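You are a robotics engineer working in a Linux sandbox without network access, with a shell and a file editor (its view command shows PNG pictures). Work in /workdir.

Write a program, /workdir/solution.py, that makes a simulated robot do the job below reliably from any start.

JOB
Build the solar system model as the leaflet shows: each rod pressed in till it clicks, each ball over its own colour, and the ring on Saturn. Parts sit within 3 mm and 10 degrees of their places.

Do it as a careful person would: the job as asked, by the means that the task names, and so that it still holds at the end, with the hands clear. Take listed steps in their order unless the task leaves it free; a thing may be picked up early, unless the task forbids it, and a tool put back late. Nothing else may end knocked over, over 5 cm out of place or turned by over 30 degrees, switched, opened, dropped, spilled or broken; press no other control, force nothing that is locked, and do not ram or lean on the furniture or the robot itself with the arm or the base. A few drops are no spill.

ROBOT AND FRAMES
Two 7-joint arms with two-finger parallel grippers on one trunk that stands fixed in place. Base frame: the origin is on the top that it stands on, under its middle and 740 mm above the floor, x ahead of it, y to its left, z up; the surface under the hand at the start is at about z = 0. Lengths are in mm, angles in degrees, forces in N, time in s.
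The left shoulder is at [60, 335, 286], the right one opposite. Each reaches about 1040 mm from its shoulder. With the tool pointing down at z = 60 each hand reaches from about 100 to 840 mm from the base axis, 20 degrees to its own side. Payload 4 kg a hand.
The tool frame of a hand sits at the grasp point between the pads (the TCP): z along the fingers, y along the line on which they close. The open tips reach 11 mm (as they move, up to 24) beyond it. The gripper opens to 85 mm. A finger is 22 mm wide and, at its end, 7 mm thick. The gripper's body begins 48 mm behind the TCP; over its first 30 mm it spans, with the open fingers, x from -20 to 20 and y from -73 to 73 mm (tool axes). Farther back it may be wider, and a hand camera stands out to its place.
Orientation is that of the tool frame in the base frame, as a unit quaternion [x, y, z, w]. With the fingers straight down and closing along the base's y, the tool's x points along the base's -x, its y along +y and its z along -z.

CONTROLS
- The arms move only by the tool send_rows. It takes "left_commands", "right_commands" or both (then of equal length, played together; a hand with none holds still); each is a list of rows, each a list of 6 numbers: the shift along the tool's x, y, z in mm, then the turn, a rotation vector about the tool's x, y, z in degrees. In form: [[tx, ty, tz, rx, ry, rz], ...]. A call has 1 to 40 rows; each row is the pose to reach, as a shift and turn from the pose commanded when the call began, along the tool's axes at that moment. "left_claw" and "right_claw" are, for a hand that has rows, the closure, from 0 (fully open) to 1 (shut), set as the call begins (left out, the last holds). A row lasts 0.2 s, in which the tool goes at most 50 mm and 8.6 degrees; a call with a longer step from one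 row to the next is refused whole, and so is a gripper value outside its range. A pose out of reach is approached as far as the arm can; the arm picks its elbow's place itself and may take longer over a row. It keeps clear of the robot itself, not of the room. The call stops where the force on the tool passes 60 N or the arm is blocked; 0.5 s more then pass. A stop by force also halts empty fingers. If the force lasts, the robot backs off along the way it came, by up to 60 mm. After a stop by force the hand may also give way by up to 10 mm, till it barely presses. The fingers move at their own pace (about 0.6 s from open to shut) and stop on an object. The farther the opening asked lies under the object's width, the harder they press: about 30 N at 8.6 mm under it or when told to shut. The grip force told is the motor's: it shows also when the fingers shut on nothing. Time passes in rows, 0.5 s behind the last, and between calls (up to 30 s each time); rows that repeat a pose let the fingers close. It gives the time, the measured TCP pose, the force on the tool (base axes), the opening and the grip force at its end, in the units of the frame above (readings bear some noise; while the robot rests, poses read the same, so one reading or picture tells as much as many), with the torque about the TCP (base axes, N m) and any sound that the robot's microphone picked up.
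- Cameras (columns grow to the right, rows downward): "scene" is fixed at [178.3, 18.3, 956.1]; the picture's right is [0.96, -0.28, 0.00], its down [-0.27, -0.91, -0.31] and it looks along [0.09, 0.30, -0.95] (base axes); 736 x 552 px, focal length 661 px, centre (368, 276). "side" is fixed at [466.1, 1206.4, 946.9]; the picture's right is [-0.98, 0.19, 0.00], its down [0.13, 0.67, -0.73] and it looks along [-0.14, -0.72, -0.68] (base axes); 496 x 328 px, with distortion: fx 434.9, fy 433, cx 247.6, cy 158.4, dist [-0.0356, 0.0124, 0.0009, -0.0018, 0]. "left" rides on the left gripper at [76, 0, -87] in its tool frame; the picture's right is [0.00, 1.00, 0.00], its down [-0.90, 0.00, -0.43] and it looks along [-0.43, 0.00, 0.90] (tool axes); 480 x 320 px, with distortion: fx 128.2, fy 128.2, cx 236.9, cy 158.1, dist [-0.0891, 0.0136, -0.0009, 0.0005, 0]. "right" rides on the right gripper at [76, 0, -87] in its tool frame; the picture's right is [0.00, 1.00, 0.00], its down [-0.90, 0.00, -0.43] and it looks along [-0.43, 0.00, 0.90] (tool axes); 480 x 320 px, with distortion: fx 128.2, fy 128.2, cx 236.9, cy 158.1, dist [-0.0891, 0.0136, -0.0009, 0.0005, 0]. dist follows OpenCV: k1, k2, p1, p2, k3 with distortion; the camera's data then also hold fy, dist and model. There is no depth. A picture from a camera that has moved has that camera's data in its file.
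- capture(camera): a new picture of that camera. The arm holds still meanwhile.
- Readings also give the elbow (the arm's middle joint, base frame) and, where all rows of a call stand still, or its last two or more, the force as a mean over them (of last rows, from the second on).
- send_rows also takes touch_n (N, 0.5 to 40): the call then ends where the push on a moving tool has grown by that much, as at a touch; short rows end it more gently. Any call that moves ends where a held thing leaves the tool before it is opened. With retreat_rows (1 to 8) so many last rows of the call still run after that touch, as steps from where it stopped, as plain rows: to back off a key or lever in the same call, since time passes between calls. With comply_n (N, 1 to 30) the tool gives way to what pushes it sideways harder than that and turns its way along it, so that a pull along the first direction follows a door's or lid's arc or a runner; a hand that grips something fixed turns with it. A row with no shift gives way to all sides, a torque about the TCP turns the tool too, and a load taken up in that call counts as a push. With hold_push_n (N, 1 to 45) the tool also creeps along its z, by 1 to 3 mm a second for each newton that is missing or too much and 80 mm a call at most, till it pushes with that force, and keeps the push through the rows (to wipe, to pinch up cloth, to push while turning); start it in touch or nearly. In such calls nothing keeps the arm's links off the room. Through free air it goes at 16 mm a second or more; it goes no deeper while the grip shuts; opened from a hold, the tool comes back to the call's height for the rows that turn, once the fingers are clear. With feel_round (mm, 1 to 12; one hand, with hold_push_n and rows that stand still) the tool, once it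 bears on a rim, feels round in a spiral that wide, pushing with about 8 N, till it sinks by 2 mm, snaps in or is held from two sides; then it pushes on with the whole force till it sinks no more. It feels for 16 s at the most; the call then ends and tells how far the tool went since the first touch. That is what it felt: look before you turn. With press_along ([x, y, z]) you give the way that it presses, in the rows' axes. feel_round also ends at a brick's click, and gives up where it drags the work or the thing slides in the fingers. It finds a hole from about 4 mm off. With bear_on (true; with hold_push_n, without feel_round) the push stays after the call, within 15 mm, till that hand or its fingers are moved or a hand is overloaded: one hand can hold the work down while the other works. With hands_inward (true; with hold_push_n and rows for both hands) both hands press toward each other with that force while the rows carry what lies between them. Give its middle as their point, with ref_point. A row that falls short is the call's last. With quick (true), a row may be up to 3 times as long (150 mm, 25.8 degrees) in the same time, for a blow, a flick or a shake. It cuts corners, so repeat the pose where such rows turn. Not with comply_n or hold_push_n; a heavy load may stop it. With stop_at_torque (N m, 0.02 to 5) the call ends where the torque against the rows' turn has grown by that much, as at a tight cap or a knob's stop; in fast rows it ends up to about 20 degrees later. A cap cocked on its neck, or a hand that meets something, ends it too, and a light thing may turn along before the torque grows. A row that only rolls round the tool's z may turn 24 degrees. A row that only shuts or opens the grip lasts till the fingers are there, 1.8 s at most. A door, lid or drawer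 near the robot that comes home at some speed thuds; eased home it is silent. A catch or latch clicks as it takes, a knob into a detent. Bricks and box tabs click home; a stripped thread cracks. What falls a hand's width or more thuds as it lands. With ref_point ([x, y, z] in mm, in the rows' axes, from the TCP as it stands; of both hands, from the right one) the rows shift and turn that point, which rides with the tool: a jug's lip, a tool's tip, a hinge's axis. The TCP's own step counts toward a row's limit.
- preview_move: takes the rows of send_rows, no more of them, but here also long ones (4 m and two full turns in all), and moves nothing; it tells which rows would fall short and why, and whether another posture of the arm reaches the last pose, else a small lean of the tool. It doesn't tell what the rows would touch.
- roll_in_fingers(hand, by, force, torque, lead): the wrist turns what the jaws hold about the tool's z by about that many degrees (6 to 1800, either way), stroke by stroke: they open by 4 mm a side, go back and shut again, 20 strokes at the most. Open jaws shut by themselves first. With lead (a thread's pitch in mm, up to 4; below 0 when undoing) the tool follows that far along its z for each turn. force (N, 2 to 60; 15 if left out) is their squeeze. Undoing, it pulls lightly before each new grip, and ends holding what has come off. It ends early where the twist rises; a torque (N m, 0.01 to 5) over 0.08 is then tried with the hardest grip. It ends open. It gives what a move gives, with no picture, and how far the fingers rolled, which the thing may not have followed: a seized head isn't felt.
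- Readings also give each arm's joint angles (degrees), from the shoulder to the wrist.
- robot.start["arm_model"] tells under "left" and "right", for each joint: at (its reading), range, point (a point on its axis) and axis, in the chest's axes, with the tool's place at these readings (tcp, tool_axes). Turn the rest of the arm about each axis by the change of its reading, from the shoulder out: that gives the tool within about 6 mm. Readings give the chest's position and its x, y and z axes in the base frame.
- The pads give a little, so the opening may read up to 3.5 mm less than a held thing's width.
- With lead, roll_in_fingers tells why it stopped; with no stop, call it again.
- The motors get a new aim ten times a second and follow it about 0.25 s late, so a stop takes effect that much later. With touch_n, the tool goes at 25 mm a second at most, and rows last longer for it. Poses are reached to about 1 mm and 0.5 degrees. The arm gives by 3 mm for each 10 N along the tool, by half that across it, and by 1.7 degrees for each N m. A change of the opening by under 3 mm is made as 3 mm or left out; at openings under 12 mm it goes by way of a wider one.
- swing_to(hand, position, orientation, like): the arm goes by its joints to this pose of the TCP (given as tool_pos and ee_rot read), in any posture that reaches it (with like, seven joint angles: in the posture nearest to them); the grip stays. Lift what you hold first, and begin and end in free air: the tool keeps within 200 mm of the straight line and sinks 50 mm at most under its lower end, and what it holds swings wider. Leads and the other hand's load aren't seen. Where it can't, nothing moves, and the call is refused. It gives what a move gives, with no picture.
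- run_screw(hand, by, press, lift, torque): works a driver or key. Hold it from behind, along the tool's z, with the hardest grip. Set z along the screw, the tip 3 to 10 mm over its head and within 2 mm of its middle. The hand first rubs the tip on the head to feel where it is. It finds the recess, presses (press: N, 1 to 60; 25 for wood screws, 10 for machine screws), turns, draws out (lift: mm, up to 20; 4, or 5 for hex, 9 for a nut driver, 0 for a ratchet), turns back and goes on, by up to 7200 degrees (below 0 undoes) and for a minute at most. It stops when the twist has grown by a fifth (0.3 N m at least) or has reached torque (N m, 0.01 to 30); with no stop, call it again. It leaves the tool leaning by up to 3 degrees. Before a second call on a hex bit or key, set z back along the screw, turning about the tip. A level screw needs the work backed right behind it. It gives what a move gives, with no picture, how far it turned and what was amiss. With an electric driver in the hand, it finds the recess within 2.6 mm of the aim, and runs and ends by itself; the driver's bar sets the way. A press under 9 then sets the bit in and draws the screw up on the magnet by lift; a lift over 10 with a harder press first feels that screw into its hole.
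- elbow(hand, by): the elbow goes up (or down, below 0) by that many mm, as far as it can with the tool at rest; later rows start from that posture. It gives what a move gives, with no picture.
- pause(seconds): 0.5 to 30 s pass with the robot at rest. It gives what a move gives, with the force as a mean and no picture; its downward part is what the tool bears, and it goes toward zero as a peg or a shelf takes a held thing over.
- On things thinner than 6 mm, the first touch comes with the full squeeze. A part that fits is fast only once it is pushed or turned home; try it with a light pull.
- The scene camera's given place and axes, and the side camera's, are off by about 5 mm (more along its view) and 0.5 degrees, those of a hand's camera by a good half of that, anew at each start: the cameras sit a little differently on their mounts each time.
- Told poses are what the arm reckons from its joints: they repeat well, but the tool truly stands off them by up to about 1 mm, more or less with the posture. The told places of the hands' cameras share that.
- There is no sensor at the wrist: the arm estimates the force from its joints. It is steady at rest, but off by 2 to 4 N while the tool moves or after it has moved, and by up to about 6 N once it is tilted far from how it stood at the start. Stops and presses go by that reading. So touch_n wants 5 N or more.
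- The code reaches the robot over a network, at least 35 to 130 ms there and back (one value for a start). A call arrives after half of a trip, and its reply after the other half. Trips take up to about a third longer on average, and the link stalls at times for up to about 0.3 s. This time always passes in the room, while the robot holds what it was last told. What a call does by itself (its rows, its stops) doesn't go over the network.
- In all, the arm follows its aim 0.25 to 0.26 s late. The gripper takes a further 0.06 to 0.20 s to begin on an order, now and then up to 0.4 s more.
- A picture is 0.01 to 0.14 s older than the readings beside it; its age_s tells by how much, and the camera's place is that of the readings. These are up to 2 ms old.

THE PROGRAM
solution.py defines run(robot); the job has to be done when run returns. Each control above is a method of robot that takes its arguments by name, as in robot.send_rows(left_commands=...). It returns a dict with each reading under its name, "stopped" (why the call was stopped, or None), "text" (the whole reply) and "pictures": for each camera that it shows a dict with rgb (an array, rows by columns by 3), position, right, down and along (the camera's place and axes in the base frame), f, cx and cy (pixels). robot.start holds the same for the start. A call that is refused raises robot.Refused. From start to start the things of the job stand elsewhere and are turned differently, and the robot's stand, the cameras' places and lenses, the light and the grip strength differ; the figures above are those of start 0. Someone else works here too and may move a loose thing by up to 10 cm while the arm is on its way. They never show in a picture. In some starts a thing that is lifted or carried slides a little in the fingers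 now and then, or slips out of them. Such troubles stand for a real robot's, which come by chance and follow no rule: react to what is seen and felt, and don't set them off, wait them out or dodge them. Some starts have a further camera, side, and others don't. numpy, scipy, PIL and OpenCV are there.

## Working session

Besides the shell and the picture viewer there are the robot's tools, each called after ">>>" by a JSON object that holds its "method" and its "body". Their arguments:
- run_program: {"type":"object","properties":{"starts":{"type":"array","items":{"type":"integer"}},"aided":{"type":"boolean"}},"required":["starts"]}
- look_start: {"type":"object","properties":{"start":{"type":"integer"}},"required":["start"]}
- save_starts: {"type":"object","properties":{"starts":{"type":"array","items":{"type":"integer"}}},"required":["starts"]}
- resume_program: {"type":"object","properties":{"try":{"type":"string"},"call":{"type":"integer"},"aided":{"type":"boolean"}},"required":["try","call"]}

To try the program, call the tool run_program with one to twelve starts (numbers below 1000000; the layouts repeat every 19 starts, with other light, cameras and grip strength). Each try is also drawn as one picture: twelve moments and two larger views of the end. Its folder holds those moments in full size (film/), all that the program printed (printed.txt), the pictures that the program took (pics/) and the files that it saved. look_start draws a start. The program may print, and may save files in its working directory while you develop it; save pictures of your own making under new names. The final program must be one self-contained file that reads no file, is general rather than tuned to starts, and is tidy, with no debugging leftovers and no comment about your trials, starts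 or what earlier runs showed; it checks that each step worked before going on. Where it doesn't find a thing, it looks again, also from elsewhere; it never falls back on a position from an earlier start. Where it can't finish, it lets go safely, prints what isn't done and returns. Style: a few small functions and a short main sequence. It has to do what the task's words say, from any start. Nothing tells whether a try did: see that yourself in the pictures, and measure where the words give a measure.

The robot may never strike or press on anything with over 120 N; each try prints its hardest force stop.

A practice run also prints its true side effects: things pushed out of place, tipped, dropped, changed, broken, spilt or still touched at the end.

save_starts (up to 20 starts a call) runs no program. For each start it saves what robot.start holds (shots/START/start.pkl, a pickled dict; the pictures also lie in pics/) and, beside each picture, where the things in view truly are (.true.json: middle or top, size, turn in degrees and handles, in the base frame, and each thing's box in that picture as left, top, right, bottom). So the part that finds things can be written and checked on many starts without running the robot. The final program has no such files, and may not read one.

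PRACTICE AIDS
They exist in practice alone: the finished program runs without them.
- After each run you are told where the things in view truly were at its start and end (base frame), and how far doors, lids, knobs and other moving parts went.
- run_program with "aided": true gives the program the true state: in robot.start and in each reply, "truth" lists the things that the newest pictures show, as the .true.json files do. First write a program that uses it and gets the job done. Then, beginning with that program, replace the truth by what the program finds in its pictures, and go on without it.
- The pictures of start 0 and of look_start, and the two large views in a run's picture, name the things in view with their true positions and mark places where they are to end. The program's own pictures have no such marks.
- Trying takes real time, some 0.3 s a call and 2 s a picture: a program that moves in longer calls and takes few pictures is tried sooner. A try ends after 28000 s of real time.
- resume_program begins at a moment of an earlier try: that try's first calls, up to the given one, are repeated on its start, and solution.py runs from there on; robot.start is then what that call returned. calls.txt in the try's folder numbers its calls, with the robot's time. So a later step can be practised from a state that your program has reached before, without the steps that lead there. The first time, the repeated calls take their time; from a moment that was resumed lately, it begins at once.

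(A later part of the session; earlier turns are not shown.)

```bash
cd /workdir && cat dev/p3_move.py
```

```text
# ---------------------------------------------------------------- moving
# A pose is the TCP's x, y and z, the yaw of the hand's camera side, and the fingers' tilt toward that side.

SHOULDERS = {"left": np.array([60.0, 335.0, 286.0]), "right": np.array([60.0, -335.0, 286.0])}
JOINT_SIGNS = {"left": np.array([-1, 1, 1, 1, 1, 1, 1]), "right": np.array([1, 1, -1, 1, -1, 1, -1])}
PARKING = {"left": (300, 660, 330, 50, 0), "right": (220, -110, 330, 55, 0)}
UPPER_ARM, FOREARM, HAND_LENGTH, FULL_OPENING = 421.0, 314.0, 310.0, 85.0
RISE, YAWS = np.array([0.0, 0.0, 1.0, 0.0, 0.0]), np.arange(0, 360, 7.5)

ROBOT_BODY = np.concatenate([  # the left arm's column and shoulder; the camera mast's foot, bracket and pole
    beads((60, 330, 0), (60, 330, 240), 52), beads((60, 335, 280), (60, 335, 290), 96),
    beads((0, 0, 0), (0, 0, 40), 54), beads((-100, 0, 92), (34, 0, 92), 38), beads((-20, 0, 115), (-130, 0, 700), 25)])
BOUNDS = np.array([(0, 0, -1, -TRAY_TOP), (0.707, -0.707, 0, 420)])  # the table and the wall as planes (normal, offset)


class Setback(Exception):
    """A step has not worked."""


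def tool_axes(pose):
    """The tool's x, y and z as columns."""
    ahead, tilt = heading(pose[..., 3]), np.radians(pose[..., 4:5])
    x = np.cos(tilt) * ahead + np.sin(tilt) * UP
    z = np.sin(tilt) * ahead - np.cos(tilt) * UP
    return np.stack([x, np.cross(z, x), z], -1)


def poses_at(point, hold, tilts, yaws=YAWS):
    """Poses of these tilts and yaws in which hold, a point in the tool's axes, lies on point."""
    poses = np.array([(0, 0, 0, yaw, tilt) for tilt in tilts for yaw in yaws], float)
    poses[:, :3] = point - tool_axes(poses) @ hold
    return poses


def righting_tilt(axis):
    """The tilt at which a direction in the tool's axes points as far up as it can."""
    return np.degrees(np.arctan2(axis[..., 0], -axis[..., 2]))


def tip(opening):
    """How far the fingers reach beyond the TCP."""
    return 11 + 57 * (np.sqrt(1 - (opening / 114 - 0.105) ** 2) - 0.767)


def hand_boxes(opening):
    """Boxes (x, y and z ranges in the tool's axes) round one half of the hand, the finger's three first."""
    t, h = tip(opening), opening / 2
    return np.reshape([
        (-11, 11, h, h + 7.5, t - 38, t), (-11, 11, h, h + 12, t - 42, t - 14), (-18, 18, h + 2, h + 30, t - 56, t - 38),
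        (-20, 20, 8, 0.4 * h + 56, -80, t - 52), (-20, 20, 0, 30, -80, -48), (-42, 42, 0, 60, -110, -72),
        (-46, 46, 0, 46, -340, -110), (58, 98, 0, 18, -118, -74), (30, 78, 0, 46, -180, -135),
        (-66, -30, 0, 28, -150, -95)], (-1, 3, 2))


def corners(boxes):
    """The corners of the boxes and of their mirror images in the other half of the hand."""
    half = np.array([list(itertools.product(*box)) for box in boxes])
    return np.concatenate([half, half * [1, -1, 1]])


def clearance(positions, axes, opening, spheres, load=None):
    """For each place of the tool, the least gap between the hand, with its load, and the obstacles."""
    boxes = hand_boxes(opening)
    local = (spheres[:, :3] - positions[:, None]) @ axes
    local[..., 1] = np.abs(local[..., 1])
    gaps = [(np.linalg.norm(local - local.clip(*box.T), axis=-1) - spheres[:, 3]).min(1)
            for box in (*boxes, *([load.box] if load else []))]
    body = positions[:, None] + corners(boxes[2:]).reshape(-1, 3) @ axes.transpose(0, 2, 1)
    return np.minimum(np.min(gaps, 0), (BOUNDS[:, 3] - body @ BOUNDS[:, :3].T).min((1, 2)))


def crowding(gap, wanted):
    """The cost of a gap: none from the wanted one on, 1 at half of it, and prohibitive at a touch."""
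    return (2 * np.maximum(1 - gap / wanted, 0)) ** 2 + 5 * np.maximum(1.5 - gap, 0)


def cheapest(options):
    """Of pairs (cost, choice), the one that costs least."""
    return min(options, key=lambda option: option[0])


def detours(start, goal):
    """Poses beside and above the straight line between two poses, turned like the one or the other."""
    way = goal[:3] - start[:3]
    aside = unit(np.cross(UP, way))
    for along, side, height, ends in itertools.product((0.3, 0.7), (-90, 0, 90), (130, 190, 250), (start, goal)):
        yield np.r_[(start[:3] + along * way + side * aside)[:2], height, ends[3:]]


def turned(order, *angles):
    return Rotation.from_euler(order, np.stack(angles, -1), degrees=True)


class Load:
    """How a part sits in a hand: its middle, its axis and a box round it, in the tool's axes.

    At tilt the part is upright; at resting_tilt it is to be set down."""
    def __init__(self, part, position, axes, resting_tilt):
        self.part, self.middle, self.axis = part, (part.pos - position) @ axes * [1, 0, 1], part.axis @ axes
        self.tilt, self.resting_tilt = righting_tilt(self.axis), resting_tilt
        reach = np.maximum(np.abs(part.foot * self.axis), part.width / 2)
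        self.box = np.c_[self.middle - reach, self.middle + reach]


class Hand:
    """One arm. pose and frame are the pose and the axes last commanded; barred lists poses it has failed to reach."""
    def __init__(self, robot, side):
        self.robot, self.side, self.shoulder, self.mount = robot, side, SHOULDERS[side], np.zeros(6)
        self.load, self.barred, self.clicked = None, [], False
        self.read(robot.start)
        self.take_stock()

    def read(self, reply):
        self.pos = np.array(reply[f"{self.side}_tool_pos"], float)
        self.axes = Rotation.from_quat(reply[f"{self.side}_ee_rot"]).as_matrix()
        self.force = np.array(reply[f"{self.side}_ft_force"], float)
        self.opening, self.elbow_height = reply[f"{self.side}_opening"], reply[f"{self.side}_elbow"][2]
        self.stopped = reply["stopped"]
        self.clicked |= bool(re.search("heard.*(snap|click)", reply["text"]))
        if self.load and (self.opening < self.load.part.width / 2 or "left the tool" in (self.stopped or "")):
            self.load = None
            self.take_stock()
            raise Setback("it slipped out of the fingers")

    def take_stock(self):
        self.pose = np.r_[self.pos, bearing(np.cross(UP, self.axes[:, 1])), righting_tilt(UP @ self.axes)]
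        self.frame = self.axes

    def joints(self, poses):
        """The joint angles that reach the poses with the elbow straight up."""
        axes = tool_axes(poses)
        x, y, z = (poses[:, :3] - HAND_LENGTH * axes[..., 2] - self.shoulder).T
        span = np.sqrt(x * x + y * y + z * z).clip(150, UPPER_ARM + FOREARM - 1)
        rise = np.arctan2(z, np.hypot(x, y)) + np.arccos((span ** 2 + UPPER_ARM ** 2 - FOREARM ** 2) / (2 * span * UPPER_ARM))
        bend = np.arccos((span ** 2 - UPPER_ARM ** 2 - FOREARM ** 2) / (2 * UPPER_ARM * FOREARM))
        swing, pitch, bend = np.degrees([np.arctan2(y, x), np.pi / 2 - rise, bend])
        wrist = turned("ZY", swing, pitch + bend).inv() * Rotation.from_matrix(axes * [-1, -1, 1])
        return np.c_[swing, pitch, 0 * swing, bend, wrist.as_euler("ZYZ", degrees=True)]

    def sweep(self, start, end, count=16):
        """The tool's positions and axes, and the joint angles, while these go evenly from one pose to the other."""
        q = np.linspace(*self.joints(np.array([start, end])), count).T
        upper, fore = turned("ZY", q[0], q[1]), turned("ZY", q[0], q[1] + q[3])
        tool = fore * turned("ZYZ", q[4], q[5], q[6] + 180)
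        positions = self.shoulder + upper.apply(UPPER_ARM * UP) + fore.apply(FOREARM * UP) + tool.apply(HAND_LENGTH * UP)
        return positions, tool.as_matrix(), q.T

    def strain(self, poses):
        """The cost of poses for the joints: large near their limits, near a straight wrist, and behind the mast."""
        swing, _, _, bend, twist, flex, roll = self.joints(poses).T
        excess = [swing - 90, 4 * (bend - 141), 35 - bend, 2 * (22 - flex), flex - 105, abs(twist) - 135, abs(roll) - 150]
        cost = (roll / 250) ** 2 + (twist / 200) ** 2 + sum((np.maximum(e, 0) / 4) ** 2 for e in excess)
        for pose in self.barred:
            apart = np.linalg.norm(tool_axes(poses) - tool_axes(pose), axis=(1, 2)) / 0.6
            cost += 5 * np.exp(-apart ** 2 - (np.linalg.norm(poses[:, :3] - pose[:3], axis=1) / 80) ** 2)
        return cost

    def rate(self, poses, opening, spheres, margin=14, lifts=(0, 15, 30, 45)):
        """The cost of coming down to each of the poses, from the arm's joints and from what stands near."""
        cost = np.max([self.strain(poses + lift * RISE) for lift in lifts], 0)
        easy = poses[cost < 10]
        gaps = [clearance(easy[:, :3] + lift * UP, tool_axes(easy), opening, spheres) for lift in lifts]
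        cost[cost < 10] += crowding(np.min(gaps, 0), margin)
        return cost

    def send(self, rows, **options):
        self.read(self.robot.send_rows(**{f"{self.side}_commands": np.asarray(rows).tolist()}, **options))

    def push(self, shift, step=1.5, **options):
        """Goes straight on by shift, where the hand may meet something."""
        count, way = min(1 + int(np.linalg.norm(shift) / step), 40), unit(shift)
        self.send(np.linspace(0, np.r_[shift @ self.frame, 0, 0, 0], count + 1)[1:], **options)
        self.pose = self.pose + np.r_[way * ((self.pos - self.pose[:3]) @ way) if self.stopped else shift, 0, 0]

    def give_up(self, pose, why):
        self.barred.append(pose)
        self.take_stock()
        raise Setback(f"the {self.side} hand did not get there ({why})")

    def check_arrival(self):
        if self.stopped or np.linalg.norm(self.pos - self.pose[:3]) > 6:
            self.give_up(self.pose, self.stopped or "out of reach")

    def move(self, point, step=30.0):
        """Goes straight to a point through free air."""
        self.push(point[:3] - self.pose[:3], step)
        self.check_arrival()

    def rise(self, height, step=10.0):
        """Goes straight up; where the arm cannot, it draws back along its fingers instead."""
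        self.push(height * UP, step)
        if self.stopped or np.linalg.norm(self.pos - self.pose[:3]) > 6:
            self.take_stock()
            self.move(self.pos - height * self.axes[:, 2], step)

    def swing(self, goal):
        """Goes to a pose by the joints, elbow up; in stages where the way bows so much that the arm would leave it."""
        positions, _, postures = self.sweep(self.pose, goal)
        sag = self.shoulder[2] + UPPER_ARM * np.cos(np.radians(postures[0, 1])) - self.elbow_height
        if sag > 25:
            self.read(self.robot.elbow(hand=self.side, by=float(sag)))
        bow = np.linalg.norm(positions - np.linspace(self.pose[:3], goal[:3], len(positions)), axis=1).max()
        for position, axes, posture in list(zip(*self.sweep(self.pose, goal, 2 + int(bow / 120))))[1:]:
            try:
                self.read(self.robot.swing_to(
                    hand=self.side, position=position.tolist(), orientation=Rotation.from_matrix(axes).as_quat().tolist(),
                    like=(posture * JOINT_SIGNS[self.side]).tolist()))
            except self.robot.Refused as refusal:
                self.give_up(goal, refusal)
            if self.stopped:
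                break
        self.pose, self.frame = goal, tool_axes(goal)
        self.check_arrival()

    def route(self, goal, spheres):
        """Poses to swing through, from above the hand to above goal, that keep the hand and its load clear."""
        def gaps(positions, axes, *_):
            return clearance(positions, axes, self.opening, spheres, self.load)

        def crossing(start, end):
            return 8 * crowding(gaps(*self.sweep(start, end)), 35).mean()

        def lifted(pose):
            poses = pose + np.outer((0, 30, 60, 100, 150), RISE)
            trouble = self.strain(poses) / 2 + 1.5 * crowding(gaps(poses[:, :3], tool_axes(poses)), 35)
            return list(zip(np.maximum.accumulate(trouble) + poses[:, 2] / 300, poses))

        starts, ends = lifted(self.pose), lifted(goal)
        cost, direct = cheapest((a + crossing(start, end) + b, [start, end]) for a, start in starts for b, end in ends)
        room, options = gaps(*self.sweep(*direct)), [(cost, direct)]
        for via in detours(self.pose, goal) if room.min() < min(20, room[0] - 3, room[-1] - 3) else []:
            effort = self.strain(via[None])[0] + via[2] / 300
            if effort < 3:
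                (a, start), (b, end) = (cheapest((a + crossing(pose, via), pose) for a, pose in each) for each in (starts, ends))
                options.append((a + effort + b, [start, via, end]))
        return cheapest(options)[1]

    def travel(self, goal, spheres):
        """Rises, crosses over, and comes down at goal."""
        if np.abs(goal - self.pose).max() > 0.5:
            start, *others = self.route(goal, spheres)
            if start[2] > self.pose[2]:
                self.rise(start[2] - self.pose[2], 30)
            for pose in others:
                self.swing(pose)
            if self.pose[2] > goal[2]:
                self.move(goal)

    def grip(self, opening):
        self.load = None
        self.send(np.zeros((4, 6)), **{f"{self.side}_claw": float(np.clip(1 - opening / FULL_OPENING, 0, 1))})

    def look(self):
        fingers = self.pos + corners(hand_boxes(self.opening)[:5]) @ self.axes.T
        return View(self.robot.capture(camera=self.side)["pictures"][self.side], self.mount, fingers)
```

```bash
cd /workdir && sed -n 1,320p dev/p4_job.py
```

```text
# ---------------------------------------------------------------- knowing where things are

LOOKOUTS = (("right", (140, 80, 260, 100, 10)), ("right", (290, 240, 280, 60, 15)),
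            ("left", (420, 470, 280, 20, 0)), ("left", (330, 620, 280, 50, 0)))
TABLE_EDGES = np.array([(-0.707, 0.707, 260), (0.707, -0.707, 360)])


def on_table(points, margin=0):
    return (points[:, :2] @ TABLE_EDGES[:, :2].T < TABLE_EDGES[:, 2] - margin).all(1)


class Bench:
    """The hands, and what is known about the table. felt is what fingers have met."""
    def __init__(self, robot):
        self.robot, self.hands = robot, {side: Hand(robot, side) for side in SHOULDERS}
        self.rods, self.balls, self.ring = [Rod(p) for p in PLANETS], [Ball(p) for p in PLANETS], Ring()
        self.parts = [*self.rods, *self.balls, self.ring]
        self.disc, self.rack, self.tray, self.stand, self.leaflet = None, None, None, None, None
        self.scene_mount, self.first_view, self.felt = np.zeros(6), None, np.zeros((0, 4))

    def goal(self, part):
        return placed(SOCKETS[part.planet], self.disc) + part.seat * UP

    def in_place(self, part):
        return part.pos is not None and part.upright and np.linalg.norm(part.pos - self.goal(part)) < 3

    def set_disc(self, pose, doubt=0.0):
        """Notes the disc's pose, if it differs by more than doubt from the known one, and moves what is on it along."""
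        pose, sockets = np.r_[pose[:2], DISC_TOP, pose[3]], list(SOCKETS.values())
        if self.disc is None or np.abs(placed(sockets, pose) - placed(sockets, self.disc)).max() > doubt:
            riding = [part for part in self.parts if self.disc is not None and self.in_place(part)]
            self.disc = pose
            for part in riding:
                part.pos = self.goal(part)

    def boards(self):
        """The rack and the tray as far as they are known: pose, half sizes and top."""
        boards = (self.tray, TRAY_HALF, TRAY_TOP), (self.rack, RACK_HALF, RACK_TOP)
        return [board for board in boards if board[0] is not None]

    def nests(self):
        """The rack's holes that rods have been drawn from."""
        return np.reshape([rod.nest for rod in self.rods if rod.nest is not None], (-1, 3))

    def floor(self, points):
        """The height of what lies under the points."""
        height = np.where(outside(points, [(*self.disc[:2], DISC_RADIUS)]), 0.0, DISC_TOP)
        for pose, half, top in self.boards():
            height[(np.abs(relative(points, pose)[:, :2]) < half).all(1)] = top
        return height

    def known(self, *without):
        """The parts whose places are known, as spheres."""
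        spheres = [part.spheres() for part in self.parts if part.pos is not None and part not in without]
        return np.concatenate([np.zeros((0, 4)), *spheres])

    def obstacles(self, *without):
        pegs = [] if self.tray is None else placed(PEGS, self.tray)
        pegs = [beads(peg, peg + (PEG_HEIGHT - 3) * UP, 3) for peg in pegs]
        leaflet = [] if self.leaflet is None else [np.insert(placed(LEAFLET, self.leaflet), 3, 60, 1)]
        return np.concatenate([ROBOT_BODY, self.felt, self.known(*without), *pegs, *leaflet])

    def crowd(self, point, *without):
        """The obstacles, with those of the disc, the rack and the tray that are higher than the floor at the point."""
        rings = [radius * heading(np.arange(0, 360, 700 / radius)) for radius in np.arange(DISC_RADIUS - 8, 0, -20)]
        tops = [np.concatenate(rings) + self.disc[:3]]
        for pose, half, top in self.boards():
            x, y = np.meshgrid(*(np.linspace(8 - size, size - 8, 13) for size in half))
            tops.append(placed(np.c_[x.ravel(), y.ravel(), 0 * x.ravel()], pose) * [1, 1, 0] + top * UP)
        tops = np.concatenate(tops)
        raised = np.insert(tops[tops[:, 2] > self.floor(point[None]) + 3] - 8 * UP, 3, 8, 1)
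        return np.r_[self.obstacles(*without), raised]

    def places(self, part, area, step):
        """Where in the area the part's middle could be: resting on something, and not where another thing is."""
        taken = [(*other.pos[:2], 0.4 * (other.width + part.width))
                 for other in self.parts if other.pos is not None and other is not part and not other.lying]
        stand = [] if self.stand is None else [(*self.stand[:2], RING_INNER)]
        cells = grid(area, 0, step).reshape(-1, 3)
        along, before, _ = relative(cells, self.leaflet).T
        cells = cells[on_table(cells, -30) & ((before > 2) | (abs(along) > LEAFLET_REACH - 60))]
        cells = cells[outside(cells, taken + part.ruled_out + ([] if part is self.ring else stand))]
        cells[:, 2] = np.max([self.floor(cells + point) - point[2] for point in part.underside()], 0)
        if part is self.ring:
            cells[~outside(cells, stand) | (not stand), 2] = STAND_TOP + part.foot
        elif isinstance(part, Rod) and part.upright and self.rack is not None:
            holes, reach = (placed(RACK_HOLES, self.rack), 20) if part.nest is None else (self.nests(), 6)
            cells[~outside(cells, np.insert(holes[:, :2], 2, reach, 1)), 2] = RACK_FLOOR + part.foot
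        return cells

    def park(self, *hands):
        for hand in hands:
            hand.travel(np.array(PARKING[hand.side], float), self.obstacles())

    def use(self, hand):
        """Takes the other hand out of this one's way."""
        self.park(*(other for other in self.hands.values() if other is not hand))
        return hand

    def overviews(self):
        """Views of the table: from the fixed camera, then from the hands at several places."""
        self.park(*self.hands.values())
        yield View(self.robot.capture(camera="scene")["pictures"]["scene"], self.scene_mount)
        for side, pose in LOOKOUTS:
            self.use(self.hands[side]).travel(np.array(pose, float), self.obstacles())
            yield self.hands[side].look()


def disc_in(view, guess=None):
    """The disc's pose in this view, near the guess or else anywhere; None if it does not show."""
    pose = None if guess is None else fit_disc(view, guess, trusted=True)
    return fit_disc(view, spot_disc(view)) if pose is None else pose


def find_disc(bench):
    for view in bench.overviews():
        pose = disc_in(view, bench.disc)
        if pose is not None:
            return bench.set_disc(pose, 2.5)
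    raise Setback("the disc is nowhere to be seen")


def spot(bench, views, part, area, step, earlier=None):
    """Notes the likeliest place in the area, and the likeliest attitude, for the part; gives their score."""
    on_the_model = bench.goal(part) + np.arange(0, 1 if isinstance(part, Rod) else part.entry, 4)[:, None] * UP
    options = [(0.0, None, UP)]
    for part.axis in part.attitudes(part.pos is not None):
        cells = np.r_[bench.places(part, area, step), on_the_model if part.strayed and part.upright else on_the_model[:0]]
        new = np.ones(len(cells)) if earlier is None else novelty(views[0], earlier, part.body(cells, earlier.eye)).mean(1)
        cells, new = cells[new > 0.3], new[new > 0.3]
        if len(cells):
            score = new * np.mean([likeness(view, part, cells) for view in views], 0)
            options.append((score.max(), cells[score.argmax()], part.axis))
    score, part.pos, part.axis = max(options, key=lambda option: option[0])
    return score


def find_parts(bench, view):
    """Notes the rack, the tray and the parts that show in this view and have no known place yet."""
    busy = [(*bench.disc[:2], DISC_RADIUS)]
    if bench.rack is None:
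        bench.rack = spot_holder(view, bench.rods, RACK_HOLES, RACK_FLOOR, busy)
        for rod, hole in zip(bench.rods, [] if bench.rack is None else placed(RACK_HOLES, bench.rack)):
            rod.pos = hole + rod.foot * UP
    if bench.tray is None:
        bench.tray = spot_holder(view, bench.balls, PEGS, TRAY_TOP, busy)
    for ball, peg in zip(bench.balls, [] if bench.tray is None else placed(PEGS, bench.tray)):
        if ball.pos is None and spot(bench, [view], ball, around(peg, 42), 1.5) < 0.33:
            ball.pos = None
    if bench.ring.pos is None:
        if spot(bench, [view], bench.ring, WORK_AREA, 2.5) < 0.5:
            bench.ring.pos = None
        bench.stand = bench.ring.pos


def survey(bench):
    """Finds all things anew."""
    for count, view in enumerate(bench.overviews()):
        if count == 0:
            bench.first_view, bench.leaflet = view, spot_leaflet(view)
            bench.rack, bench.tray, bench.stand = None, None, None
            for part in bench.parts:
                part.pos = None
        find_parts(bench, view)
        if all(part.pos is not None for part in bench.parts):
            break
    bench.first_view.hide(bench.known())


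def search(bench, part):
    """Looks for a part that is no longer where it was."""
    part.strayed, part.lost, part.axis = True, True, UP
    for count, view in enumerate(bench.overviews()):
        view.hide(bench.known(part))
        if spot(bench, [view], part, WORK_AREA, 3, None if count else bench.first_view) > 0.33:
            return
        part.pos = None
    part.ruled_out = []
    raise Setback("it is nowhere to be seen")


def look_around(bench, hand, poses, spheres):
    """Views from five of the poses that differ as much as can be."""
    chosen, axes = [0], tool_axes(poses)
    while len(chosen) < min(5, len(poses)):
        chosen.append(np.linalg.norm(axes[:, None] - axes[chosen], axis=(2, 3)).min(1).argmax())
    for pose in sorted(poses[chosen], key=lambda p: hand.joints(p[None])[0, 6]) if len(poses) else []:
        bench.use(hand).travel(pose, spheres)
        yield hand.look()


def calibrate_hand(bench, hand):
    """Looks at the disc from several sides to learn how the hand's camera truly sits."""
    poses, spheres, hand.mount = poses_at(bench.disc[:3], [5, 0, 135], range(-20, 41, 10)), bench.obstacles(), np.zeros(6)
    views = list(look_around(bench, hand, poses[hand.rate(poses, hand.opening, spheres, 45, [0]) < 0.8], spheres))
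    discs = [fit_disc(view, spot_disc(view, around(bench.disc, 130))) for view in views]
    seen = [(view, disc) for view, disc in zip(views, discs) if disc is not None]
    if len(seen) < 3:
        raise Setback(f"the {hand.side} camera does not see the disc")
    hand.mount, disc, disagreement = calibrate(*zip(*seen))
    if disagreement > 4:
        raise Setback("the disc moved while it was measured")
    bench.set_disc(disc)


def align_overview(bench):
    """Corrects the fixed camera's place by the disc as the hands have measured it."""
    view = next(bench.overviews())
    seen = disc_in(view)
    if seen is not None:
        on_top = view.eye + (seen[:3] - view.eye) * (DISC_TOP - view.eye[2]) / (seen[2] - view.eye[2])
        if np.linalg.norm(bench.disc[:3] - on_top) < 25:
            bench.scene_mount[:3] += view.axes @ (bench.disc[:3] - on_top)


def get_ready(bench):
    find_disc(bench)
    survey(bench)
    for hand in bench.hands.values():
        calibrate_hand(bench, hand)
    align_overview(bench)
    survey(bench)


# ---------------------------------------------------------------- handling the parts

LOWEST_TILT, HIGHEST_TILT, SPARE_TILT = -38, 52, 5


def open_for(part):
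    return min(max(part.width + 14, 28), FULL_OPENING)


def hold_for(part, room, *tilts):
    """Where the pads are to meet the part, whose middle is room above the floor: as deep as these tilts allow."""
    sin, cos = np.sin(np.radians(tilts)), np.cos(np.radians(tilts))
    aside = -6 * sin.mean(0)
    depth = np.minimum(((room - 1.3 - 11 * abs(sin) - aside * sin) / cos).min(0), 14)
    return np.stack([aside, 0 * aside, tip(part.width) - depth], -1), depth


def best_pose(hand, poses, opening, spheres):
    cost = hand.rate(poses, opening, spheres)
    return poses[cost.argmin()], cost.min()


def plan_direct(bench, part, hands):
    """The hand, the pose and the tilt that suit both taking the upright part and setting it in its place, or None."""
    near, best = bench.crowd(part.pos, part), (8.0, None)
    far = bench.obstacles(*(other for other in bench.parts if other.planet == part.planet))
    for rank, tilt in enumerate(part.tilts if part.upright else ()):
        hold, depth = hold_for(part, part.pos[2] - bench.floor(part.pos[None])[0], tilt)
        above, cost = part.handle * UP, 0.15 * rank + max(1 - depth, 0)
        for hand in hands:
            if cost < best[0]:
                grasp, taking = best_pose(hand, poses_at(part.pos + above, hold, [tilt]), open_for(part), near)
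                setting = best_pose(hand, poses_at(bench.goal(part) + above, hold, [tilt]), open_for(part), far)[1]
                best = cheapest([best, (cost + taking + setting, (hand, grasp, tilt))])
    return best[1]


def plan_turn(bench, part, hands):
    """The hand, the pose, and the tilt for setting down, that bring a part as near to upright as can be.

    A lying rod is either stood up in one go, or else carried to where that can be done."""
    rod, room = isinstance(part, Rod), part.pos[2] - bench.floor(part.pos[None])[0]
    yaws = bearing(part.axis) + np.array([0, 180]) if part.lying else YAWS
    poses = poses_at(part.pos, np.zeros(3), np.arange(LOWEST_TILT, HIGHEST_TILT + 1, 6), yaws)
    axis, tilts = part.axis @ tool_axes(poses), poses[:, 4]
    nearer_end = -np.sign(axis[:, 2:])
    top = nearer_end * axis if rod and part.lost else axis
    final = righting_tilt(top).clip(LOWEST_TILT, HIGHEST_TILT)
    lean = np.degrees(np.arccos((top * heading(final - 90)[:, [0, 2, 1]]).sum(1).clip(-1, 1)))
    if part.lying:
        final, lean = np.where(lean < SPARE_TILT, righting_tilt(top), tilts), np.where(lean < SPARE_TILT, 0, 90)
    low = [tilts] if part.lying else [final] if rod else [tilts, final]
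    hold, depth = hold_for(part, min(room, part.width / 2), *low)
    poses[:, :3] += part.handle * nearer_end * part.axis - np.einsum("nij,nj->ni", tool_axes(poses), hold)
    cost = np.array([hand.rate(poses, open_for(part), bench.crowd(part.pos, part), 10) for hand in hands])
    cost += lean / 20 + (np.abs(tilts) + np.abs(final)) / 150 + (0 if rod else np.maximum(4.5 - depth, 0))
    cost += [[hand.side == "right"] for hand in hands]  # only the left hand reaches the rack
    which, best = np.unravel_index(cost.argmin(), cost.shape)
    if cost.min() > 25:
        raise Setback("no hand can get at it")
    return hands[which], poses[best], final[best]


def plan_grasp(bench, part, hands):
    return plan_direct(bench, part, hands) or plan_turn(bench, part, hands)


def locate(bench, part, views, reach=0):
    """Notes the part's exact place from close views, in which it is first sought within reach."""
    expected, pointing, part.pos = part.pos, part.axis, part.pos if views and not reach else None
    if views and reach:
        spot(bench, views, part, around(expected, reach), 2.5)
    score = 0 if part.pos is None else spot(bench, views, part, around(part.pos, 16), 1.5)
    if score < 0.25 or score * fit_part(views, part, [3, 3, 1.5 if part.strayed else 0.3]) < 0.15:
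        part.rule_out(expected)
        raise Setback("it is not where it was thought to be")
    if isinstance(part, Rod):
        part.lost |= abs(part.axis @ pointing) < 0.7
        part.axis = part.axis if part.lost or part.axis @ pointing > 0 else -part.axis
        level = bench.floor(part.pos + part.underside()).max() + ROD_RADIUS
        if abs(part.axis[2]) < 0.1 and abs(part.pos[2] - level) < 3:
            part.pos, part.axis = np.r_[part.pos[:2], level], heading(bearing(part.axis))


def measure(bench, hand, part, grasp):
    """Looks at the part from the left, from the right and from straight on."""
    views, spheres, axes = [], bench.crowd(part.pos), tool_axes(grasp)
    for side in (-1, 1, 0):
        sights = [(16 - 0.3 * back, side * aside, 70 + back) for back in (0, 25, 50, 80) for aside in (70, 45)]
        poses = np.array([np.r_[part.pos - axes @ sight, grasp[3:]] for sight in sights])
        cost = hand.rate(poses, hand.opening, spheres, 25, [0]) + np.arange(len(poses)) * 0.05
        if cost.min() < 3 or not (side or views):
            hand.travel(poses[cost.argmin()], spheres)
            views.append(hand.look())
    locate(bench, part, views)
```

```bash
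cd /workdir && sed -n 320,620p dev/p4_job.py
```

```text
    locate(bench, part, views)


def examine(bench, part):
    """Looks at a part that has strayed from all sides, to learn how it lies."""
    spheres = bench.crowd(part.pos)
    poses = np.concatenate([poses_at(part.pos, [0, 0, back], (-36, -24, -10, 10, 30)) for back in (60, 90, 130)])
    hand, free = max(((hand, hand.rate(poses, hand.opening, spheres, 25, [0]) < 1.5) for hand in bench.hands.values()),
                     key=lambda option: option[1].sum())
    views, others = list(look_around(bench, hand, poses[free], spheres)), bench.known(part)
    for view in views:
        view.hide(others[np.linalg.norm(others[:, :3] - view.eye, axis=1) < np.linalg.norm(part.pos - view.eye)])
    left_at = part.pos
    locate(bench, part, views, 50)
    if isinstance(part, Ball):
        way, darkness = spot_hole(views, part)
        if darkness > 0.27:
            part.axis = -way
        elif not part.upright:  # the hole is on the underside: reckon from how the ball was set down and has rolled
            rolled = Rotation.from_rotvec(np.cross(UP, part.pos - left_at) / (part.width / 2)).apply(part.axis)
            part.axis = rolled if 0.4 < rolled[2] < 0.95 else UP


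def take(bench, hand, part, grasp, final_tilt):
    hand.travel(grasp + 45 * RISE, bench.crowd(part.pos))
    hand.push(grasp[:3] + 4 * UP - hand.pose[:3], step=4, touch_n=8)
    if hand.stopped:
        tips = [(0, side * (hand.opening / 2 + 4), tip(hand.opening) + 4) for side in (-1, 1)]
        bench.felt = np.r_[bench.felt[-2:], np.insert(hand.pos + tips @ hand.axes.T, 3, 3, 1)]
        part.pos = None if part.strayed else part.pos
        raise Setback("the fingers met something on the way down")
    hand.move(grasp, step=2)
    hand.grip(0)
    if not 0.75 * part.width < hand.opening < part.width + 2:
        part.rule_out(part.pos)
        raise Setback("the fingers did not close on it")
    if isinstance(part, Rod) and part.upright and abs(part.pos[2] - part.foot - RACK_FLOOR) < 3 and part.nest is None:
        part.nest = np.r_[part.pos[:2], RACK_TOP]
    if isinstance(part, Rod) and part.lost and part.axis @ hand.axes[:, 2] > 0:
        part.axis = -part.axis
    hand.load = Load(part, hand.pos, hand.axes, final_tilt)
    for each in bench.hands.values():
        each.clicked = False
    part.pos, part.axis, part.strayed, part.ruled_out, bench.felt = None, UP, True, [], bench.felt[:0]
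    hand.rise(30)


def plan_seat(bench, hand):
    """The pose that would set the held part in its place; None if the hand cannot."""
    load, part = hand.load, hand.load.part
    others = bench.obstacles(*(other for other in bench.parts if other.planet == part.planet))
    seat, cost = best_pose(hand, poses_at(bench.goal(part), load.middle, [load.tilt]), open_for(part), others)
    can_stand = abs(load.axis[1]) < 0.1 and LOWEST_TILT - SPARE_TILT - 2 < load.tilt < HIGHEST_TILT + SPARE_TILT + 2
    return seat if cost < 8 and can_stand else None


def carry(bench, hand, part):
    """Brings the held part over its place, as the hand's camera sees that; gives the pose that would seat it."""
    checked = False
    for _ in range(5):
        goal, seat = bench.goal(part), plan_seat(bench, hand)
        if seat is None:
            raise Setback("its place is out of reach")
        bench.use(hand).travel(seat + (part.entry + 40) * RISE, bench.obstacles())
        view = hand.look()
        slid = 0 if isinstance(part, Rod) else slide(view, hand)
        view.hide([(*hand.pos + hand.axes @ hand.load.middle, part.width / 2)])
        disc = disc_in(view, bench.disc)
        if disc is not None:
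            bench.set_disc(disc)
        elif not checked:
            checked = True
            find_disc(bench)
            continue
        shift = bench.goal(part) - goal
        if np.linalg.norm(shift) < 5:
            return seat + np.r_[shift - slid, 0, 0]
    raise Setback("the disc does not stay put")


def slide(view, hand):
    """How far to the side the held part is seen from where it is thought to be."""
    part = copy.copy(hand.load.part)
    part.pos = expected = hand.pos + hand.axes @ hand.load.middle
    return (fit_part([view], part, [2, 2, 1]) > 0.4) * (part.pos - expected) * [1, 1, 0]


def next_try(part, misses):
    """Where the hole most likely is, given the places (x, y, height) at which the part was stopped."""
    holes = grid(around(np.zeros(2), 8), 0, 0.2).reshape(-1, 3)[:, :2]
    away = np.linalg.norm(holes[:, None] - misses[:, :2], axis=-1)
    tops = misses[:, 2] + np.maximum(part.funnel - away, 0)
    top = np.median(tops, 1)
    cost = 1.5 * np.log1p(((tops - top[:, None]) / 0.35) ** 2).sum(1) + np.log1p(((top - part.entry) / 0.6) ** 2)
    cost += 2 * np.log1p((holes ** 2).sum(1) / 1.5 ** 2) + 3 * np.exp(-(away / part.capture) ** 4).sum(1)
    return holes[cost.argmin()]


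def lower_in(hand, part, seat):
    """Lowers the part till it touches; where that is too early, tries again a little to one side."""
    misses, above = np.zeros((0, 3)), part.entry + 4
    hand.push(seat[:3] + above * UP - hand.pose[:3], step=4, touch_n=6)
    if hand.stopped:
        above = hand.pos[2] - seat[2] + 5
    for _ in range(14):
        aim = seat[:3] + np.r_[next_try(part, misses) if len(misses) else (0, 0), above]
        if len(misses) or hand.stopped:
            hand.push((aim[2] - hand.pose[2]) * UP, step=4)
            hand.move(aim, step=8)
        hand.push(-(above + 4) * UP, touch_n=5.5)
        if hand.stopped and 3 < hand.pos[2] - seat[2] < part.entry - 3.5:
            hand.push((seat[2] - 1 - hand.pose[2]) * UP, touch_n=9)
        if hand.pos[2] - seat[2] < part.entry / 2:
            return True
        misses = np.r_[misses, [hand.pos - seat[:3]]]
        above = max(misses[:, 2].max(), part.entry) + 3
    hand.push(40 * UP, step=8)
    return False


def press_home(bench, hand, rod):
    """Presses on the rod's top with shut fingers, harder step by step, till it clicks; tells whether it has."""
    top, spheres = bench.goal(rod) + rod.foot * UP, bench.obstacles(rod)
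    poses = poses_at(top, [0, 0, tip(0)], (0, -5, -10, -15, -20, -25))
    cost = hand.rate(poses, 0, spheres, lifts=[-15, 0, 20]) + np.abs(poses[:, 4]) / 15
    cost += np.linalg.norm(tool_axes(poses) - hand.axes, axis=(1, 2)) / 5
    pose = poses[cost.argmin()]
    hand.rise(max(pose[2] + 14 - hand.pose[2], 0), 15)
    hand.grip(0)
    hand.travel(pose + 10 * RISE, spheres)
    idle, fingers = hand.force[2], hand.axes[:, 2]
    down = unit(-UP - fingers[2] * fingers)
    hand.push(-10 * UP, step=2)
    for _ in range(12):
        if hand.clicked or hand.stopped or hand.force[2] - idle > 50 or hand.pos[2] < pose[2] - 8:
            break
        hand.push(2.5 * down, step=1.3)
    clicked = any(each.clicked for each in bench.hands.values())
    at_bottom = hand.force[2] - idle > 50 and abs(hand.pos[2] - pose[2]) < 2
    hand.push(pose[:3] + 12 * UP - hand.pose[:3], step=6)
    if not (clicked or at_bottom):
        rod.pos = None
        raise Setback("it did not go home")
    return clicked


def confirm(bench, hand, part):
    """Backs off and looks whether the part sits at its place."""
    hand.rise(45, 15)
    if fit_part([hand.look()], part, [0.7, 0.7, 3]) < 0.3 or not bench.in_place(part):
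        part.pos = bench.goal(part)
        raise Setback("it does not seem to sit right")


def resting_places(bench, part, height):
    """Where the part's middle could be set, with a cost: on or in an emptied rack hole, where it stays, or on free table."""
    spots = grid(around(bench.disc, 240), 0, 40).reshape(-1, 3)
    spots = spots[on_table(spots, 70) & (bench.floor(spots) == 0)]
    spots = spots[outside(spots, bench.crowd(spots[0])[:, [0, 1, 3]] + [0, 0, part.foot + 15])]
    nests = bench.nests()[:0] if part.lying or part is bench.ring else bench.nests()
    nests = nests[outside(nests, bench.known()[:, [0, 1, 3]] + [0, 0, part.width / 2 + 8])]
    sunk = part.entry if isinstance(part, Rod) else 0
    return [*((3, spot + height * UP) for spot in spots), *((0, nest + (height - sunk) * UP) for nest in nests)]


def regrasp_cost(hand, part, spot, ways, spheres):
    """For each direction of the part's axis, how hard it is to take it at the spot so that it can be turned up."""
    costs = []
    for tilt, turn in (LOWEST_TILT, 0), (HIGHEST_TILT, 180):
        poses = poses_at(spot, hold_for(part, part.width / 2, tilt)[0], [tilt], bearing(ways.T) + turn)
        poses[:, :3] += part.handle * ways
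        costs.append(hand.rate(poses, open_for(part), spheres, 10, [0, 45]))
    return np.min(costs, 0).clip(0, 6)


def plan_rest(bench, hand):
    """The pose for setting the held part down: at the tilt meant for that, or else at a smaller one."""
    load, part = hand.load, hand.load.part
    for tilt in np.multiply(load.resting_tilt, (1, 0.6, 0)):
        axes, options = tool_axes(np.array([0, 0, 0, 0, tilt])), []
        part.axis, fingers = axes @ load.axis, (corners(hand_boxes(part.width)[:1]) - load.middle) @ axes[2]
        for extra, spot in resting_places(bench, part, max(1 - fingers.min(), -np.min(part.underside(), 0)[2])):
            poses, spheres = poses_at(spot, load.middle, [tilt], YAWS[::2]), bench.crowd(spot)
            cost = hand.rate(poses, open_for(part), spheres, lifts=[0, 40])
            later = 0 if part.upright else regrasp_cost(hand, part, spot, tool_axes(poses) @ load.axis, spheres)
            options += zip((cost + later + extra)[cost < 6], poses[cost < 6])
        if options:
            return cheapest(options)[1]
    raise Setback("there is no room to set it down")


def put_down(bench, hand):
    load, part, pose = hand.load, hand.load.part, plan_rest(bench, hand)
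    bench.use(hand).travel(pose + 40 * RISE, bench.crowd(np.zeros(3)))
    if isinstance(part, Rod) and bench.floor((pose[:3] + hand.frame @ load.middle)[None]) > 0:
        if not lower_in(hand, part, pose):
            hand.give_up(pose, "no rack hole was felt")
    else:
        hand.push(-29 * UP, step=4, touch_n=6)
        if not hand.stopped:
            hand.push(-20 * UP, step=1, touch_n=5)
    part.pos, part.axis = hand.pos + hand.axes @ load.middle, hand.axes @ load.axis
    part.axis = UP if part.upright else part.axis
    hand.grip(open_for(part))
    hand.rise(45)


def let_go(bench):
    """Leaves both hands empty and clear of everything."""
    for hand in bench.hands.values():
        if hand.pos[2] < 200:
            if not hand.load:
                hand.grip(hand.opening + 8)
            hand.rise(45)
        if hand.load:
            put_down(bench, hand)
    bench.park(*bench.hands.values())


def fetch(bench, part):
    """Takes the part unless it is in its place, and gives the hand. A fallen one is turned up, if need be in goes."""
    for _ in range(5):
        if part.pos is None:
            find_disc(bench)
            search(bench, part)
        if part.strayed and (isinstance(part, Rod) or not bench.in_place(part)):
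            examine(bench, part)
        hand, grasp, _ = plan_grasp(bench, part, list(bench.hands.values()))
        bench.use(hand).grip(open_for(part))
        if not part.lying:
            measure(bench, hand, part, grasp)
        if bench.in_place(part):
            return hand
        take(bench, hand, part, *plan_grasp(bench, part, [hand])[1:])
        if plan_seat(bench, hand) is not None:
            return hand
        put_down(bench, hand)
    raise Setback("it does not stay upright")


def install(bench, part):
    hand = fetch(bench, part)
    if hand.load:
        if not lower_in(hand, part, carry(bench, hand, part)):
            if isinstance(part, Ball):  # set it down turned, so that its hole shows
                hand.load.resting_tilt = LOWEST_TILT if hand.load.tilt > 7 else HIGHEST_TILT
            raise Setback("it does not go in")
        hand.grip(open_for(part))
        part.pos = bench.goal(part)
        if not isinstance(part, Rod):
            confirm(bench, hand, part)
    if isinstance(part, Rod) and not press_home(bench, hand, part) and part.lost:
        part.axis, part.lost = -UP, False
        raise Setback("it did not click, so it is tried the other way up")
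    part.done = True


def review(bench):
    """Marks the balls and the ring as not done where the fixed camera does not see them in their places."""
    find_disc(bench)
    view = next(bench.overviews())
    for part in (*bench.balls, bench.ring):
        if part.done and likeness(view, part, grid(around(part.pos, 6), part.pos[2], 1).reshape(-1, 3)).max() < 0.3:
            part.done = False


def insist(bench, name, step, *arguments, attempts=8):
    """Does a step, and begins it anew after a setback; tells whether it worked in the end."""
    for attempt in range(attempts):
        try:
            if attempt:
                let_go(bench)
            step(bench, *arguments)
            return True
        except (Setback, bench.robot.Refused) as setback:
            print(f"{name}: {setback}")
    return False


def build(bench):
    """Installs the parts in the leaflet's order, each once those under it are there."""
    for index, part in enumerate(bench.parts):
        if not part.done and all(other.done for other in bench.parts[:index] if other.planet == part.planet):
            if not insist(bench, part.name, install, part):
                insist(bench, part.name, let_go)


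def run(robot):
    bench = Bench(robot)
    if insist(bench, "getting ready", get_ready):
        build(bench)
        insist(bench, "looking it over", review, attempts=2)
        build(bench)
    insist(bench, "clearing the hands", let_go)
    missing = [part.name for part in bench.parts if not part.done]
    print("Not done: " + ", ".join(missing) if missing else "The model is built.")
```

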